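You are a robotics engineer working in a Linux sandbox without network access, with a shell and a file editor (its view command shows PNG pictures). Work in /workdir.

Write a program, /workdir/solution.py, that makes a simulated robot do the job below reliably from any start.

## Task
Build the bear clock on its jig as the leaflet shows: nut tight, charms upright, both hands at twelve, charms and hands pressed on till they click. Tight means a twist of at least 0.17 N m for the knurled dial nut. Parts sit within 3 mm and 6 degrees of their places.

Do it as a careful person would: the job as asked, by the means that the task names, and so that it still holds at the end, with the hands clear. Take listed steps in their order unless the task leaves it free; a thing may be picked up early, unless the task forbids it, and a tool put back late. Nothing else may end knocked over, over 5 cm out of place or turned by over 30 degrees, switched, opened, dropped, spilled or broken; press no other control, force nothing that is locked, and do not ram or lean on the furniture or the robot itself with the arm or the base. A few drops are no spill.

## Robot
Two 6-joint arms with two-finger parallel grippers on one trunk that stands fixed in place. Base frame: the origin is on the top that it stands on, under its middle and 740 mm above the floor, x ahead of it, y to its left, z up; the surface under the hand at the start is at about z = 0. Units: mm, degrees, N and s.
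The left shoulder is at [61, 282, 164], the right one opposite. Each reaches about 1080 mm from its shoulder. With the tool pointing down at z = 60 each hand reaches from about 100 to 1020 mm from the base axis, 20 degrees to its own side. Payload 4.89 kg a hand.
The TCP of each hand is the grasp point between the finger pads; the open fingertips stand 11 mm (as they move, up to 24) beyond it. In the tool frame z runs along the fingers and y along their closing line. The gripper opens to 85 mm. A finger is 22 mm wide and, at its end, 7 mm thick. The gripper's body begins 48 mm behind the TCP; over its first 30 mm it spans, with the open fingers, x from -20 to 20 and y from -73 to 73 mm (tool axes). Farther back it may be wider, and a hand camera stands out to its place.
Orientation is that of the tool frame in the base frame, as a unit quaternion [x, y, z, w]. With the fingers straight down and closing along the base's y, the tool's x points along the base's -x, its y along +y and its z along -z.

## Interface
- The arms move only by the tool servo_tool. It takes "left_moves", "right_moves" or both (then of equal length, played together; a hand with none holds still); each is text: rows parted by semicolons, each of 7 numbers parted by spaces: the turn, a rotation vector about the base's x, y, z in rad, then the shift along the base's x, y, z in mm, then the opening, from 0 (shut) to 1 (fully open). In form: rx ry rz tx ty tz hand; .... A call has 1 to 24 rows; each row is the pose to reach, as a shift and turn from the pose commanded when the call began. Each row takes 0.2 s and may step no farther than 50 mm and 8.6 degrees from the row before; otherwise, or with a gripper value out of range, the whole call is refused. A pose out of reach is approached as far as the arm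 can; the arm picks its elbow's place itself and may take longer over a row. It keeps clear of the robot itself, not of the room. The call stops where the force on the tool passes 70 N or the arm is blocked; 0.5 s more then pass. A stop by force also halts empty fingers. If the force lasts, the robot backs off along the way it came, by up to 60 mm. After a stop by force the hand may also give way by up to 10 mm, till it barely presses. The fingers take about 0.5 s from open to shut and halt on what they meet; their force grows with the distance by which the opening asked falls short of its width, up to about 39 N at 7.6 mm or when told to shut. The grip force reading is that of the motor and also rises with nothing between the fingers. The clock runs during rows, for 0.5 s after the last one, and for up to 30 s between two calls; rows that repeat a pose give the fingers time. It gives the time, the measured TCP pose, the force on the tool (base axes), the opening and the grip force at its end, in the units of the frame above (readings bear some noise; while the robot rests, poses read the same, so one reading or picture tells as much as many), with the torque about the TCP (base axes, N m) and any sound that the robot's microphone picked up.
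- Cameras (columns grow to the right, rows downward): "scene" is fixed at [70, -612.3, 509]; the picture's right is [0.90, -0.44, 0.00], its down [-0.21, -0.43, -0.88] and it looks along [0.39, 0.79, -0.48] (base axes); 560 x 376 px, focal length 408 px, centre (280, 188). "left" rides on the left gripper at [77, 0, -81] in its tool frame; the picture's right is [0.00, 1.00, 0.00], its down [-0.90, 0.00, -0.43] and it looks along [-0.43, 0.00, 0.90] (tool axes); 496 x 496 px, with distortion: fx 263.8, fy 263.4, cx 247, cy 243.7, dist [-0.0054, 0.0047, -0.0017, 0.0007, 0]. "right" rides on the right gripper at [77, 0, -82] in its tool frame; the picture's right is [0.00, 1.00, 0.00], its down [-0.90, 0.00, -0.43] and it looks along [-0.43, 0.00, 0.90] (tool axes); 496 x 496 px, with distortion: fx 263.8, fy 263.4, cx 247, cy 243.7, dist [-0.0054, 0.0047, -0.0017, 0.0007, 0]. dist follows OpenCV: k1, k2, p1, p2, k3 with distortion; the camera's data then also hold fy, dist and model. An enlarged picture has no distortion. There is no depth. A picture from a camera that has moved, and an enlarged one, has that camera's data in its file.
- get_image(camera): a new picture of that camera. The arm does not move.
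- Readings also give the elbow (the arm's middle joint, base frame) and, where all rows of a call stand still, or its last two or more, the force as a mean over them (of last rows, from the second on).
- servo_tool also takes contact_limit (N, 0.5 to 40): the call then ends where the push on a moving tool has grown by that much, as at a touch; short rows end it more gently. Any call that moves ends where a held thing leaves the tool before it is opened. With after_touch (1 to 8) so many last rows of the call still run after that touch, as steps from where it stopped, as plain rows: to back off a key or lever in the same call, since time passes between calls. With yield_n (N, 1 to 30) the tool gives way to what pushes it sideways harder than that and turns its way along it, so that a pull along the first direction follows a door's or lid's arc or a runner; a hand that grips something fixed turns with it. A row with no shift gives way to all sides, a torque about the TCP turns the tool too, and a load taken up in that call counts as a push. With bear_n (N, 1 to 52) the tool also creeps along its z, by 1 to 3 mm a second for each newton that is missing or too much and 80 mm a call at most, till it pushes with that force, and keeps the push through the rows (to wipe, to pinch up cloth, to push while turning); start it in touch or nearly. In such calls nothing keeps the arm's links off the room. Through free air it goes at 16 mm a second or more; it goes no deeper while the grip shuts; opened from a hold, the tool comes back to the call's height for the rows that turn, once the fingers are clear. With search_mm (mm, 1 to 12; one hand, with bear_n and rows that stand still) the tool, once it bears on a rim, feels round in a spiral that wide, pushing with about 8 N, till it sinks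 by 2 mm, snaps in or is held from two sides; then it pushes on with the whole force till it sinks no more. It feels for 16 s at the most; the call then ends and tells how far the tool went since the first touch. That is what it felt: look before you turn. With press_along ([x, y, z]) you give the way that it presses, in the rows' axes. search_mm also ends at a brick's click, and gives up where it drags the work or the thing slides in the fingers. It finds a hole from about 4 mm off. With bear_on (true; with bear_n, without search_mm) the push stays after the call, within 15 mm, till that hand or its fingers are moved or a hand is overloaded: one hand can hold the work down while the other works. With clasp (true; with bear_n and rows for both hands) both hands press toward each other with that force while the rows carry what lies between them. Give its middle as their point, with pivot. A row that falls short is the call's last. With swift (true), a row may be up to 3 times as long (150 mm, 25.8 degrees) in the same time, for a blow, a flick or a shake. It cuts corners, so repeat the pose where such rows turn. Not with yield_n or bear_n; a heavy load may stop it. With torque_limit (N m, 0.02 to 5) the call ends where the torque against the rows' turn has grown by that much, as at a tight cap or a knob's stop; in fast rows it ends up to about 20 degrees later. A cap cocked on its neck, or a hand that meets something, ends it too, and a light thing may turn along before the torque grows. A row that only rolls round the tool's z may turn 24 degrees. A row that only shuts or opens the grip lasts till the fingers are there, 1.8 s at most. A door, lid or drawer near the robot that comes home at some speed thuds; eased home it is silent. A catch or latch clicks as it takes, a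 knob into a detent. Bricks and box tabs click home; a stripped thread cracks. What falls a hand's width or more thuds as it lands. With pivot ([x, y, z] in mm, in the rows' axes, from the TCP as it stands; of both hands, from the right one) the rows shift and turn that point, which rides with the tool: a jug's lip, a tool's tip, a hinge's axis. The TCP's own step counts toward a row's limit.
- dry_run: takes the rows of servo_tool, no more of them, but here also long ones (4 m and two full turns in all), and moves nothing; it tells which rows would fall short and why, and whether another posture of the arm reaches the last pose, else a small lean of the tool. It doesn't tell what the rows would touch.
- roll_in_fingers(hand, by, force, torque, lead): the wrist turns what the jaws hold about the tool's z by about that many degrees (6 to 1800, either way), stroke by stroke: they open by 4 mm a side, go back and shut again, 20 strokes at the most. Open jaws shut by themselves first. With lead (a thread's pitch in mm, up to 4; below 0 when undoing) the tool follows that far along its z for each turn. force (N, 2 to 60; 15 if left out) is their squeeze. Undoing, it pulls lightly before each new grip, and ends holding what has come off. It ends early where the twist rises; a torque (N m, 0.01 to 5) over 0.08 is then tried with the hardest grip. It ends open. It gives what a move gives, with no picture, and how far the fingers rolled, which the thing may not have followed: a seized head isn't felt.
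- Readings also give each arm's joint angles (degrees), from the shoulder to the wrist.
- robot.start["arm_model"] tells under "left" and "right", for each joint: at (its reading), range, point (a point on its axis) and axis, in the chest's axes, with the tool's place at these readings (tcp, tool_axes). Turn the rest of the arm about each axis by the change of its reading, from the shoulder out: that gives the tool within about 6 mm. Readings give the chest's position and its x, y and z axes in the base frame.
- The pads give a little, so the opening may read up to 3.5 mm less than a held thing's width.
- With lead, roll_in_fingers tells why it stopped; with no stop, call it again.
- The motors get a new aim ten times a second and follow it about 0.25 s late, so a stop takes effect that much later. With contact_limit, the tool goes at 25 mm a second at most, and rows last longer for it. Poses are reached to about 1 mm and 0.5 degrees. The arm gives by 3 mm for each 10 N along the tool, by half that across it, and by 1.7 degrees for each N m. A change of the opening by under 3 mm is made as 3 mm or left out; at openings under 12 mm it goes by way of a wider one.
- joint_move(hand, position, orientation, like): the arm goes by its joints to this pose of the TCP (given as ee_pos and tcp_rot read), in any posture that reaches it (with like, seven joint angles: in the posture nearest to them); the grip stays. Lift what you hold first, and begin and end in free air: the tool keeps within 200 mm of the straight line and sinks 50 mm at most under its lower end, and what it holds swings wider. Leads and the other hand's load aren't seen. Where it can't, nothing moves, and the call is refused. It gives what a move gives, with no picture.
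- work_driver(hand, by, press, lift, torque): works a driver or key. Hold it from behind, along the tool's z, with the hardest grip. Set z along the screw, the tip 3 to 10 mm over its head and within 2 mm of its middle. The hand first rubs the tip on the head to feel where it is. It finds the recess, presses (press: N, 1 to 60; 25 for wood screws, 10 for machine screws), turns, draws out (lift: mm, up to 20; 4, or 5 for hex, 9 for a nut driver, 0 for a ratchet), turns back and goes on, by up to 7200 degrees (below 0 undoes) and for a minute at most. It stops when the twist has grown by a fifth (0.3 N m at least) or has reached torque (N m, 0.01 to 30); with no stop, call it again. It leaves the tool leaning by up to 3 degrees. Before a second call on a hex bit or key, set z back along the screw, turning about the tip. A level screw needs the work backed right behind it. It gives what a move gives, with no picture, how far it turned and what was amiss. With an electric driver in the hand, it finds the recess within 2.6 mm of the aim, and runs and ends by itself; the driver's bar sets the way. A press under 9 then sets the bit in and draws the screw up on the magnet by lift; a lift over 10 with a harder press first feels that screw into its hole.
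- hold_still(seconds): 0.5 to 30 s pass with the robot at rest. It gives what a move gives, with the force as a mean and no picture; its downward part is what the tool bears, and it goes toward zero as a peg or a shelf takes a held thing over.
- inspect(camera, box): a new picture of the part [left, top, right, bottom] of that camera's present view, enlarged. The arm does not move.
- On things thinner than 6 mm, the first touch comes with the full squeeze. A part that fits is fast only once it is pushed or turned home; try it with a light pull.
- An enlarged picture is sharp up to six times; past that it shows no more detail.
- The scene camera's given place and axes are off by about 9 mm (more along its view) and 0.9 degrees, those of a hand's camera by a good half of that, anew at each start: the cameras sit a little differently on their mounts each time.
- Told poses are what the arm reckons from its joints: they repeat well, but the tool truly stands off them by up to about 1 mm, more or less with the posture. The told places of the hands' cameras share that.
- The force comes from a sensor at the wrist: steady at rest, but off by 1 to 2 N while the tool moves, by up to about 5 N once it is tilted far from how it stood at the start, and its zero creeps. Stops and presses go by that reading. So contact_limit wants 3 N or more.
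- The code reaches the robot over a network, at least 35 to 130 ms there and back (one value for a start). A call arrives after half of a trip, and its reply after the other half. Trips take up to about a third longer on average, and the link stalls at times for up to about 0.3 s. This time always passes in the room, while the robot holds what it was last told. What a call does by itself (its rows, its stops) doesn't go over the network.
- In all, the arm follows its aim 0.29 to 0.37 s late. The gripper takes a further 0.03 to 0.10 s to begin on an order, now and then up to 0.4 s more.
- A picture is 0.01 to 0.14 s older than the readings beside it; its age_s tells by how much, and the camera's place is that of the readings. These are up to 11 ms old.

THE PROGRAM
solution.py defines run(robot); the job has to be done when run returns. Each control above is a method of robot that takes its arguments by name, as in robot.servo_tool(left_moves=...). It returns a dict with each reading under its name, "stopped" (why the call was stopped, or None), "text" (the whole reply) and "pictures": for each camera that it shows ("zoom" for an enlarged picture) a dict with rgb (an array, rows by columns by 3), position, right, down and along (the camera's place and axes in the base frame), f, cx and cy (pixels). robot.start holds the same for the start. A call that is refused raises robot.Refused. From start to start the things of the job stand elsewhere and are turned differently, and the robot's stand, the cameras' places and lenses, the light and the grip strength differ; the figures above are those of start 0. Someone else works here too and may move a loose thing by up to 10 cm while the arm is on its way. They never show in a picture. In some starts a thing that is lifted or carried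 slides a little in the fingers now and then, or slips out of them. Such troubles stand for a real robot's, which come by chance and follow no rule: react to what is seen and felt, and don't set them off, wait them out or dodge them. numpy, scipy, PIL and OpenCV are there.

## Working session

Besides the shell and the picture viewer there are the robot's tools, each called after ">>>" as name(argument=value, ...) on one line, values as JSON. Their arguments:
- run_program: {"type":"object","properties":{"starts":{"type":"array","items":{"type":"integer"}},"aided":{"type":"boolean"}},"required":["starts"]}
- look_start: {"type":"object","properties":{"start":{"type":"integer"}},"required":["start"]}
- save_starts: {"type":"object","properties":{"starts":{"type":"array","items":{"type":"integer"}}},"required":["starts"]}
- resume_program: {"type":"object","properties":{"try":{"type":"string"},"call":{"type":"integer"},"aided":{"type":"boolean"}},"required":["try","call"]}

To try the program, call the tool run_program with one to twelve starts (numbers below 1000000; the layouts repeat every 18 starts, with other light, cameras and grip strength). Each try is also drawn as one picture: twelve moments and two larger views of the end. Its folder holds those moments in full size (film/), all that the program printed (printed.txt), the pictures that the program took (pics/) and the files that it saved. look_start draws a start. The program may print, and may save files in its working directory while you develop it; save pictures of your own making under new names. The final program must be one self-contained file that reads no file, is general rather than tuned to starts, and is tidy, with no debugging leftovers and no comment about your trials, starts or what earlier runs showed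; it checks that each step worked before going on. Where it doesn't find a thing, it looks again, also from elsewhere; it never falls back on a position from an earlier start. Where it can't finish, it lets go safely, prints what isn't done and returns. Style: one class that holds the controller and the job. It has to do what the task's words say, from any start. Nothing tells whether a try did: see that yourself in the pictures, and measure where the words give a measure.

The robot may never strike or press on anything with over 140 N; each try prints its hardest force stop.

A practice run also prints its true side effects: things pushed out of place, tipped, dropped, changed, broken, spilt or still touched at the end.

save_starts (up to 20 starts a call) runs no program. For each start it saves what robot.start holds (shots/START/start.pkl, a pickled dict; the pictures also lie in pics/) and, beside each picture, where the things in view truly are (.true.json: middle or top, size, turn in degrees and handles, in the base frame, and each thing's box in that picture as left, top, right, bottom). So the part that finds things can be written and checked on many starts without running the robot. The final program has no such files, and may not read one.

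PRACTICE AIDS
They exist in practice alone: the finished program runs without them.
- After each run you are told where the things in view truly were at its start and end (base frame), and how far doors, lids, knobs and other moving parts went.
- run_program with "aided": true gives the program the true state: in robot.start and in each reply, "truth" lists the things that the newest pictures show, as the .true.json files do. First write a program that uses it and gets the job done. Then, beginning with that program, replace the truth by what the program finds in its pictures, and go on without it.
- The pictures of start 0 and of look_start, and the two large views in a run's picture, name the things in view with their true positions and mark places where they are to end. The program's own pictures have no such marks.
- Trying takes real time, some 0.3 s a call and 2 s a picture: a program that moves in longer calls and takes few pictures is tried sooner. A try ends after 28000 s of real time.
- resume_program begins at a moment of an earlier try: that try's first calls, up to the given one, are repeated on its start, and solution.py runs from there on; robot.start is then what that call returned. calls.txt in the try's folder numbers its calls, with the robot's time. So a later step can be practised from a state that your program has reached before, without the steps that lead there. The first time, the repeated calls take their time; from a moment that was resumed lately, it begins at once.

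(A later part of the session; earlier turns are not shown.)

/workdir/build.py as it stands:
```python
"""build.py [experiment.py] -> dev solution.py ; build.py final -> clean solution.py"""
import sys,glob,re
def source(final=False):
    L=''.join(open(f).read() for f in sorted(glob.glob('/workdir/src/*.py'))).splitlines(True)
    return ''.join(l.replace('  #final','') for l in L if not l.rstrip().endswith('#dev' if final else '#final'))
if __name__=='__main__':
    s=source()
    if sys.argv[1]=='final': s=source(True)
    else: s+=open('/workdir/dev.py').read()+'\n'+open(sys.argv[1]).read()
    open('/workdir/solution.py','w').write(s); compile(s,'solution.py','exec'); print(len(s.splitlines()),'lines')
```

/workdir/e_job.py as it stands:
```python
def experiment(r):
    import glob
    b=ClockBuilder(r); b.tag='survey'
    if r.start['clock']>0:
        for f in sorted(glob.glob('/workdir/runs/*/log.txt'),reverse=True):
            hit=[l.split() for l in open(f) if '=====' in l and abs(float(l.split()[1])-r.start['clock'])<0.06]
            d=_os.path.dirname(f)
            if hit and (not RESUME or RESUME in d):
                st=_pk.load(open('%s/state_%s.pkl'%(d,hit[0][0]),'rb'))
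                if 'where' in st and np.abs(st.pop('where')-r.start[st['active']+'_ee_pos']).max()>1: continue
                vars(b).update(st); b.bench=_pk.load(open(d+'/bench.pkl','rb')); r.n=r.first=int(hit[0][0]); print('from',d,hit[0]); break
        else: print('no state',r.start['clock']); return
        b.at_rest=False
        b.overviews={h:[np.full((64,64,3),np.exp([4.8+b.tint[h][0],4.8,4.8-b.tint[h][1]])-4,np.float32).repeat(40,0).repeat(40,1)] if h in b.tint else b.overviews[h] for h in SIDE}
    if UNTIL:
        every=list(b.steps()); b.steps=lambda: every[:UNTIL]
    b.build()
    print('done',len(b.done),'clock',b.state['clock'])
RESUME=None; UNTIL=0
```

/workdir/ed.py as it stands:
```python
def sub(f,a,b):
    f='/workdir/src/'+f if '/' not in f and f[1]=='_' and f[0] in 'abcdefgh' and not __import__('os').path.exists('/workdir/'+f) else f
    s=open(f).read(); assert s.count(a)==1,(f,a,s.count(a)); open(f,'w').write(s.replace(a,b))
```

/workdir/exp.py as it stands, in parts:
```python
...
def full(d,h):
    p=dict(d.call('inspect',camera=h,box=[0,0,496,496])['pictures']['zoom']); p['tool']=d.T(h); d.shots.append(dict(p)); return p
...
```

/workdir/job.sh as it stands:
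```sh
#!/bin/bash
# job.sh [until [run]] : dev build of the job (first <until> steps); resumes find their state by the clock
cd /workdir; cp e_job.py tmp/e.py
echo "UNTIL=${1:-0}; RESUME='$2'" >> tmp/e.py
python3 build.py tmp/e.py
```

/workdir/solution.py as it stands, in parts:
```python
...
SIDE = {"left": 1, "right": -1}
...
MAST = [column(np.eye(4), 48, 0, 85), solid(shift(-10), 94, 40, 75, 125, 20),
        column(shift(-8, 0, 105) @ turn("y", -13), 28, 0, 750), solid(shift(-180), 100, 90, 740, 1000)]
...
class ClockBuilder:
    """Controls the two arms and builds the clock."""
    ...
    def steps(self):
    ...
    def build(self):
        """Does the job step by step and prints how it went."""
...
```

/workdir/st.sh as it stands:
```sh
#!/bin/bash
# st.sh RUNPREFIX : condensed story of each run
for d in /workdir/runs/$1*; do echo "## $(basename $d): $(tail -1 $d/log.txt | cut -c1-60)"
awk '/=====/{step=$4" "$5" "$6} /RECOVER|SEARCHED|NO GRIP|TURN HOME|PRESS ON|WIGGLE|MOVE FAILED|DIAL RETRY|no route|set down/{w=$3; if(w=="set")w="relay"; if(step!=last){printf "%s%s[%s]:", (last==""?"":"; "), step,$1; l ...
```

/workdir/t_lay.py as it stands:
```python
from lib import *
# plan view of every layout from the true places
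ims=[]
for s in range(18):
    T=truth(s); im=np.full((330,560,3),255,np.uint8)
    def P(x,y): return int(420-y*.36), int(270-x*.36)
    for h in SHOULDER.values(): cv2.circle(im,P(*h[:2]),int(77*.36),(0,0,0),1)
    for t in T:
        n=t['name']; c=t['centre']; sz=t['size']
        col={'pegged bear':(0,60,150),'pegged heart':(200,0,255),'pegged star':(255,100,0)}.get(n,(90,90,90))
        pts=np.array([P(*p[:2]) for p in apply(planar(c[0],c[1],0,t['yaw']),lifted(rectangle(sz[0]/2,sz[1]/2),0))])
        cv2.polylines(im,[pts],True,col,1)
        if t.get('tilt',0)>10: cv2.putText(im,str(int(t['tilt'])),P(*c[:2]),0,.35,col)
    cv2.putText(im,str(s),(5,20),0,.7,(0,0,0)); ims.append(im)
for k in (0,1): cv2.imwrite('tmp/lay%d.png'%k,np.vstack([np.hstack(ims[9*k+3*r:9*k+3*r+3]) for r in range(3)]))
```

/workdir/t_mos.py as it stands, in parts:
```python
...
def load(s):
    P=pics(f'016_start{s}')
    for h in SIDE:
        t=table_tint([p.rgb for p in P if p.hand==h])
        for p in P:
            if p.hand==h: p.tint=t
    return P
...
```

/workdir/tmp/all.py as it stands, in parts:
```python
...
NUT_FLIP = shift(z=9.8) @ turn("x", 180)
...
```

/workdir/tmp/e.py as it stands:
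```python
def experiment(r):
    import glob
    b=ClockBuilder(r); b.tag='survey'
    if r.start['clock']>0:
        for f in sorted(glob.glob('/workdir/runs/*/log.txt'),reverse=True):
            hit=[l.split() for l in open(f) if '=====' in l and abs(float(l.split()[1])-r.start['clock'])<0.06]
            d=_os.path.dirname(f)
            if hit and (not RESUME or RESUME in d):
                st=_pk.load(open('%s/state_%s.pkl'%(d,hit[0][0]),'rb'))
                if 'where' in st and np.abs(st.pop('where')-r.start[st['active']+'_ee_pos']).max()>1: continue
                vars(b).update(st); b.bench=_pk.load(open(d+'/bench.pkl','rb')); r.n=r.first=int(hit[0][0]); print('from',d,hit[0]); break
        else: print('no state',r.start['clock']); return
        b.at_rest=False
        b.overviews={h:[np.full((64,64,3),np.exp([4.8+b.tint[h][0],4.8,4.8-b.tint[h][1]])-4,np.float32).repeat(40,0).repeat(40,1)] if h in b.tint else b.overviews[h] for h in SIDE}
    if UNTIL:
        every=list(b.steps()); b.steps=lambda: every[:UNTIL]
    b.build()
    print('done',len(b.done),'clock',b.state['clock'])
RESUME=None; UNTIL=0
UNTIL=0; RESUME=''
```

```bash
cd /workdir && python3 - <<'E'
from ed import sub
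sub('/workdir/e_job.py',"        b.at_rest=False\n","        b.at_rest=False; b.room['mast']=MAST\n        if FLIP: b.nut_face=np.array([0,0,-1.])\n")
sub('/workdir/e_job.py',"RESUME=None; UNTIL=0","RESUME=None; UNTIL=0; FLIP=0")
E
sed -i 's/PRESS ON|WIGGLE/NUDGE|PRESS ON|WIGGLE/' st.sh
./job.sh 7 024_start6; echo "FLIP=1" >> solution.py
```

```text
1940 lines
```

>>> resume_program(try="024_start6", call=158)

```text
start 6: the program ran to its end; ended at 252 s after 0 calls; force stops 0; side effects: none; picture: runs/027_start6/film.png
truly, at the start (base frame, mm): clock movement middle [449.0, 711.0, 27.0], turned -132.0 degrees; bear dial middle [320.0, 1053.0, 65.0], turned -80.0 degrees; knurled dial nut middle [425.0, 622.0, 5.0], turned -57.0 degrees; pegged bear middle [156.0, 676.0, 9.0], turned 30.0 degrees; pegged bear middle [89.0, 581.0, 9.0], turned -19.0 degrees; pegged bear middle [141.0, 509.0, 10.0], turned -149.0 degrees; pegged bear middle [193.0, 404.0, 9.0], turned -73.0 degrees; pegged heart middle [534.0, 485.0, 9.0], turned -2.0 degrees; pegged heart middle [414.0, 525.0, 9.0], turned 158.0 degrees; pegged heart middle [481.0, 439.0, 9.0], turned 150.0 degrees; pegged heart middle [281.0, 337.0, 9.0], turned -79.0 degrees; pegged star middle [432.0, 834.0, 9.0], turned -108.0 degrees; pegged star middle [429.0, 341.0, 9.0], turned -53.0 degrees; pegged star middle [354.0, 561.0, 9.0], turned -65.0 degrees; pegged star middle [368.0, 656.0, 9.0], turned 94.0 degrees; hour hand middle [507.0, 527.0, 5.0], turned -77.0 degrees
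truly, at the end (base frame, mm): clock movement middle [266.0, 810.0, 73.0], turned -90.0 degrees; bear dial middle [258.0, 810.0, 67.0], turned -90.0 degrees; knurled dial nut middle [425.0, 622.0, 5.0], turned -57.0 degrees; pegged bear middle [156.0, 676.0, 9.0], turned 30.0 degrees; pegged bear middle [89.0, 581.0, 9.0], turned -19.0 degrees; pegged bear middle [141.0, 509.0, 10.0], turned -149.0 degrees; pegged bear middle [193.0, 404.0, 9.0], turned -73.0 degrees; pegged heart middle [534.0, 485.0, 9.0], turned -2.0 degrees; pegged heart middle [414.0, 525.0, 9.0], turned 158.0 degrees; pegged heart middle [481.0, 439.0, 9.0], turned 150.0 degrees; pegged heart middle [281.0, 337.0, 9.0], turned -79.0 degrees; pegged star middle [432.0, 834.0, 9.0], turned -108.0 degrees; pegged star middle [429.0, 341.0, 9.0], turned -53.0 degrees; pegged star middle [354.0, 561.0, 9.0], turned -65.0 degrees; pegged star middle [368.0, 656.0, 9.0], turned 94.0 degrees; hour hand middle [507.0, 527.0, 5.0], turned -77.0 degrees
Traceback (most recent call last):
  File "solution.py", line 1914, in run
    try: experiment(r)
         ~~~~~~~~~~^^^
  File "solution.py", line 1922, in experiment
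    b=ClockBuilder(r); b.tag='survey'
  File "solution.py", line 763, in __init__
    shown = robot.start["pictures"][hand]
            ~~~~~~~~~~~~~~~~~~~~~~~^^^^^^
KeyError: 'left'

cpu 0 s
```

```bash
cd /workdir && cat > e_job.py <<'E'
def experiment(r):
    import glob
    now=r.start
    if now['clock']>0:
        for f in sorted(glob.glob('/workdir/runs/*/log.txt'),reverse=True):
            hit=[l.split() for l in open(f) if '=====' in l and abs(float(l.split()[1])-now['clock'])<0.3]
            d=_os.path.dirname(f)
            if hit and (not RESUME or RESUME in d):
                st=_pk.load(open('%s/state_%s.pkl'%(d,hit[0][0]),'rb'))
                if np.abs(st.pop('where')-now[st['active']+'_ee_pos']).max()>1: continue
                r.start=dict(now,pictures=_pk.load(open(d+'/rec.pkl','rb'))['start']['pictures']); b=ClockBuilder(r)
                vars(b).update(st); b.bench=_pk.load(open(d+'/bench.pkl','rb')); r.n=r.first=int(hit[0][0]); print('from',d,hit[0]); break
        else: print('no state',now['clock']); return
        b.at_rest=False; b.room['mast']=MAST
        if FLIP: b.nut_face=np.array([0,0,-1.])
        b.overviews={h:[np.full((64,64,3),np.exp([4.8+b.tint[h][0],4.8,4.8-b.tint[h][1]])-4,np.float32).repeat(40,0).repeat(40,1)] if h in b.tint else b.overviews[h] for h in SIDE}
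    else: b=ClockBuilder(r); b.tag='survey'
    if UNTIL:
        every=list(b.steps()); b.steps=lambda: every[:UNTIL]
    b.build()
    print('done',len(b.done),'clock',b.state['clock'])
RESUME=None; UNTIL=0; FLIP=0
E
./job.sh 7 024_start6; echo "FLIP=1" >> solution.py; grep "=====" runs/024_start6/log.txt
```

```text
1942 lines
  55   92.2 ===== movement
  99  159.9 ===== dial
 158  251.5 ===== nut
```

>>> resume_program(try="024_start6", call=158)

```text
start 6: the program ran to its end; ended at 953 s after 345 calls; force stops 0; side effects: none; picture: runs/028_start6/film.png
truly, at the start (base frame, mm): clock movement middle [449.0, 711.0, 27.0], turned -132.0 degrees; bear dial middle [320.0, 1053.0, 65.0], turned -80.0 degrees; knurled dial nut middle [425.0, 622.0, 5.0], turned -57.0 degrees; pegged bear middle [156.0, 676.0, 9.0], turned 30.0 degrees; pegged bear middle [89.0, 581.0, 9.0], turned -19.0 degrees; pegged bear middle [141.0, 509.0, 10.0], turned -149.0 degrees; pegged bear middle [193.0, 404.0, 9.0], turned -73.0 degrees; pegged heart middle [534.0, 485.0, 9.0], turned -2.0 degrees; pegged heart middle [414.0, 525.0, 9.0], turned 158.0 degrees; pegged heart middle [481.0, 439.0, 9.0], turned 150.0 degrees; pegged heart middle [281.0, 337.0, 9.0], turned -79.0 degrees; pegged star middle [432.0, 834.0, 9.0], turned -108.0 degrees; pegged star middle [429.0, 341.0, 9.0], turned -53.0 degrees; pegged star middle [354.0, 561.0, 9.0], turned -65.0 degrees; pegged star middle [368.0, 656.0, 9.0], turned 94.0 degrees; hour hand middle [507.0, 527.0, 5.0], turned -77.0 degrees
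truly, at the end (base frame, mm): bear dial middle [258.0, 810.0, 67.0], turned -88.0 degrees; knurled dial nut middle [255.0, 810.0, 76.0], turned -61.0 degrees; pegged bear middle [343.0, 813.0, 73.0], turned -87.0 degrees; pegged bear middle [259.0, 724.0, 73.0], turned -88.0 degrees; pegged bear middle [171.0, 807.0, 73.0], turned -88.0 degrees; pegged bear middle [254.0, 896.0, 73.0], turned -87.0 degrees; pegged heart middle [534.0, 485.0, 9.0], turned -2.0 degrees; pegged heart middle [414.0, 525.0, 9.0], turned 158.0 degrees; pegged heart middle [481.0, 439.0, 9.0], turned 150.0 degrees; pegged heart middle [281.0, 337.0, 9.0], turned -79.0 degrees; pegged star middle [432.0, 834.0, 9.0], turned -108.0 degrees; pegged star middle [429.0, 341.0, 9.0], turned -53.0 degrees; pegged star middle [354.0, 561.0, 9.0], turned -65.0 degrees; pegged star middle [368.0, 656.0, 9.0], turned 94.0 degrees; hour hand middle [507.0, 527.0, 5.0], turned -77.0 degrees; minute hand middle [412.0, 454.0, 6.0], turned 177.0 degrees
from /workdir/runs/024_start6 ['158', '251.5', '=====', 'nut']
The clock is built.
done 7 clock 953.1
cpu 23 s
```

```bash
cd /workdir; cut -c1-170 runs/028_start6/log.txt | grep -v "base\|standoff\| down \[" | head -120
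```

```text
 158  251.6 ===== nut
 164  260.8 examined nut [421.52 621.2   10.69] 2 0.73 ('(424.0 623.3 1.2 yaw 1.2 tilt 0.0)', np.float64(1.2))
 164  260.8 grip left False cost 27.57 dir 105 pitch -110.0 own 8.05
 171  273.0 shut 23.9 24.61
 174  275.7 held 0.69 0.7 [-0.33  2.44  2.98] [0.   0.79 3.26]
 186  296.7 examined nut [460.   970.84  10.  ] 0 0.0 False
 193  304.1 examined nut [482.17 927.05  11.6 ] 2 0.73 ('(485.7 928.8 14.4 yaw -17.2 tilt 90.0)', np.float64(2.0))
 193  304.1 grip left False cost 13.81 dir 45 pitch 70.0 own 2.5
 200  314.0 shut 23.9 24.61
 203  316.7 held 0.81 0.81 [ 1.15  2.2  -2.6 ] [-0.   0.  -1.6]
 214  335.9 examined nut [457.79 943.53  11.71] 2 0.68 ('(458.4 947.2 2.0 yaw -3.7 tilt 0.0)', np.float64(2.0))
 214  335.9 grip left True cost -16.24 dir 90 pitch 0.0 own 3.4
 221  345.1 shut 24.5 24.68
 225  351.1 held 0.7 0.73 [ 2.41  1.65 -1.07] [-0.25  0.03  1.35]
 229  358.8 pushed 7 [-0.32  0.07 -5.35] [] e: [-0.05, 0.01, 0.01]
right_gripper_width: 85.2
right_grip_force: 0.0
right_joint angles: [90.5, -21.7, 0.0, 56.9, 34.9, 90.3, 0.2]
right_elbow: [53.9, -577.0, 558.9]
left joints allow a turn about the tool's z of: [90.0, -250.0]
chest position: [-0.0, -0.1, 164.0]
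chest axes: [[1.0, 0.0, 0.0], [0.0, 1.0, 0.0], [0.0, 0.0, 1.0]]
 243  388.1 examined nut [176.34 993.34  11.18] 2 0.63 ('(179.2 992.8 14.2 yaw 21.8 tilt 89.7)', np.float64(1.9))
 243  388.1 grip left False cost 14.28 dir 15 pitch 80.0 own 2.5
 251  401.8 shut 24.8 24.61
 254  404.4 held 0.81 0.81 [ 1.53  0.34 -0.98] [ 0.   -0.    0.49]
 265  424.5 examined nut [463.55 954.03  11.41] 2 0.67 ('(460.8 956.8 1.7 yaw 0.6 tilt 0.0)', np.float64(1.7))
 265  424.5 grip left True cost -16.23 dir 150 pitch 0.0 own 3.4
 272  433.8 shut 24.5 24.69
 276  439.8 held 0.73 0.73 [ 1.36  2.12 -0.77] [-0.  -0.   0.6]
 280  447.3 pushed 7 [-0.02  0.08 -0.25] [] False
 285  451.2 seated nut 0.71 (0.0 0.1 0.1 yaw -2.7 tilt 0.0)
 288  506.0 rolled [255.6 810.5 101.3] 720.0 None
 295  563.8 rolled [255.3 809.8  98.6] 720.0 None
 302  621.3 rolled [255.2 809.9  97.5] 720.0 None
 309  640.4 rolled [256.8 811.2  98.1] 8.0 the twist at the wrist rose to the torque asked for
 313  643.0 seated nut 0.68 (0.0 -0.0 -0.7 yaw -12.8 tilt 0.0)
 313  643.0 ===== bear at 12
 319  652.3 examined bear [153.25 676.87  11.32] 2 0.78 ('(154.8 675.5 1.0 yaw 29.9 tilt 0.0)', np.float64(1.0))
 319  652.3 grip left True cost 3.81 dir 66 pitch 0.0 own 3.4
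 326  662.5 shut 34.4 34.76
 330  670.0 held 0.76 0.76 [ 1.24  1.48 -0.09] [-0.   -0.    3.29]
 337  680.9 pushed 22 [ 0.56  0.04 -0.88] ['snap'] False
 342  685.0 seated bear 0.9 (-0.0 -0.0 0.1 yaw 1.3 tilt 0.0)
 342  685.0 ===== bear at 3
 348  693.9 examined bear [ 86.46 581.03  11.22] 2 0.85 ('(87.7 581.0 1.1 yaw -18.6 tilt 0.0)', np.float64(1.1))
 348  693.9 grip left False cost 14.93 dir 90 pitch 30.0 own 0.0
 355  703.1 shut 32.5 32.07
 358  705.7 held 0.84 0.84 [0.03 2.14 0.44] [ 0.  -0.  -0.1]
 369  724.5 examined bear [440.75 950.9   11.88] 2 0.74 ('(440.1 950.1 0.6 yaw -29.5 tilt 0.0)', np.float64(0.6))
 369  724.5 grip left True cost -18.01 dir 180 pitch 0.0 own 1.75
 376  734.6 shut 25.1 25.48
 380  739.9 held 0.87 0.87 [ 1.89  1.71 -0.98] [-0.    0.   -2.37]
 387  749.3 pushed 22 [-0.06 -0.01  0.41] ['snap'] False
 392  753.3 seated bear 0.74 (-0.0 -0.2 0.3 yaw 0.1 tilt 0.0)
 392  753.3 ===== bear at 6
 398  761.9 examined bear [137.77 509.93  10.64] 2 0.78 ('(144.2 511.0 2.4 yaw -152.4 tilt 30.4)', np.float64(0.1))
 398  761.9 grip left False cost 21.94 dir 180 pitch 60.0 own 5.55
 405  771.3 shut 24.8 25.48
 408  774.0 held 0.52 0.53 [ 4.93  0.44 -1.72] [ 0.14 -2.9   1.3 ]
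 420  795.7 examined bear [178.68 993.32  10.45] 2 0.8 ('(179.9 993.3 0.7 yaw 8.1 tilt 0.0)', np.float64(0.7))
 420  795.7 grip left True cost -18.73 dir 90 pitch 0.0 own 0.9
 427  806.1 shut 32.5 32.07
 431  812.3 held 0.88 0.88 [1.05 1.81 0.4 ] [-0.   -0.    0.22]
 438  822.9 pushed 22 [ 0.71  0.14 -0.14] ['snap'] False
 443  826.9 seated bear 0.75 (0.1 -0.1 0.6 yaw 0.1 tilt 0.0)
 443  826.9 ===== bear at 9
 450  849.0 MOVE FAILED right fell short 27.37 8.67 t angles: [73.9, 34.8, 0.0, 103.6, 173.4, 96.8, -160.9]
right_elbow: [120.0, -185.0, 513.0]
right hand out of reach, approached as far as the arm can: row 17 (row 17: the arm would meet the robot's body; short by 9.0 mm and 3.0 degrees)
right joints allow a turn about the tool's z of: [330.0, -10.0]
chest position: [-0.0, -0.1, 164.0]
chest axes: [[1.0, 0.0, 0.0], [0.0, 1.0, 0.0], [0.0, 0.0, 1.0]]
 454  857.1 examined bear [192.87 404.34  10.65] 2 0.81 ('(191.7 402.0 1.5 yaw -73.6 tilt 0.0)', np.float64(1.5))
 454  857.1 grip right False cost 9.67 dir 0 pitch 20.0 own 0.0
 462  873.2 shut 25.1 25.48
 465  875.9 held 0.53 0.76 [ 2.4  -0.81  1.21] [-0.18  0.19  1.35]
 477  899.8 examined bear [539.67 310.92  10.32] 2 0.75 ('(538.6 311.1 0.5 yaw 179.6 tilt 0.0)', np.float64(0.5))
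 477  899.8 grip left True cost -15.77 dir -90 pitch 0.0 own 0.9
 487  923.4 shut 32.5 32.07
 491  930.7 held 0.89 0.89 [-0.57  0.06 -0.85] [-0.   -0.    0.87]
 496  939.1 pushed 22 [-0.37  0.04  0.07] ['snap'] False
 501  943.1 seated bear 0.8 (0.1 -0.1 0.7 yaw 0.8 tilt 0.0)
```

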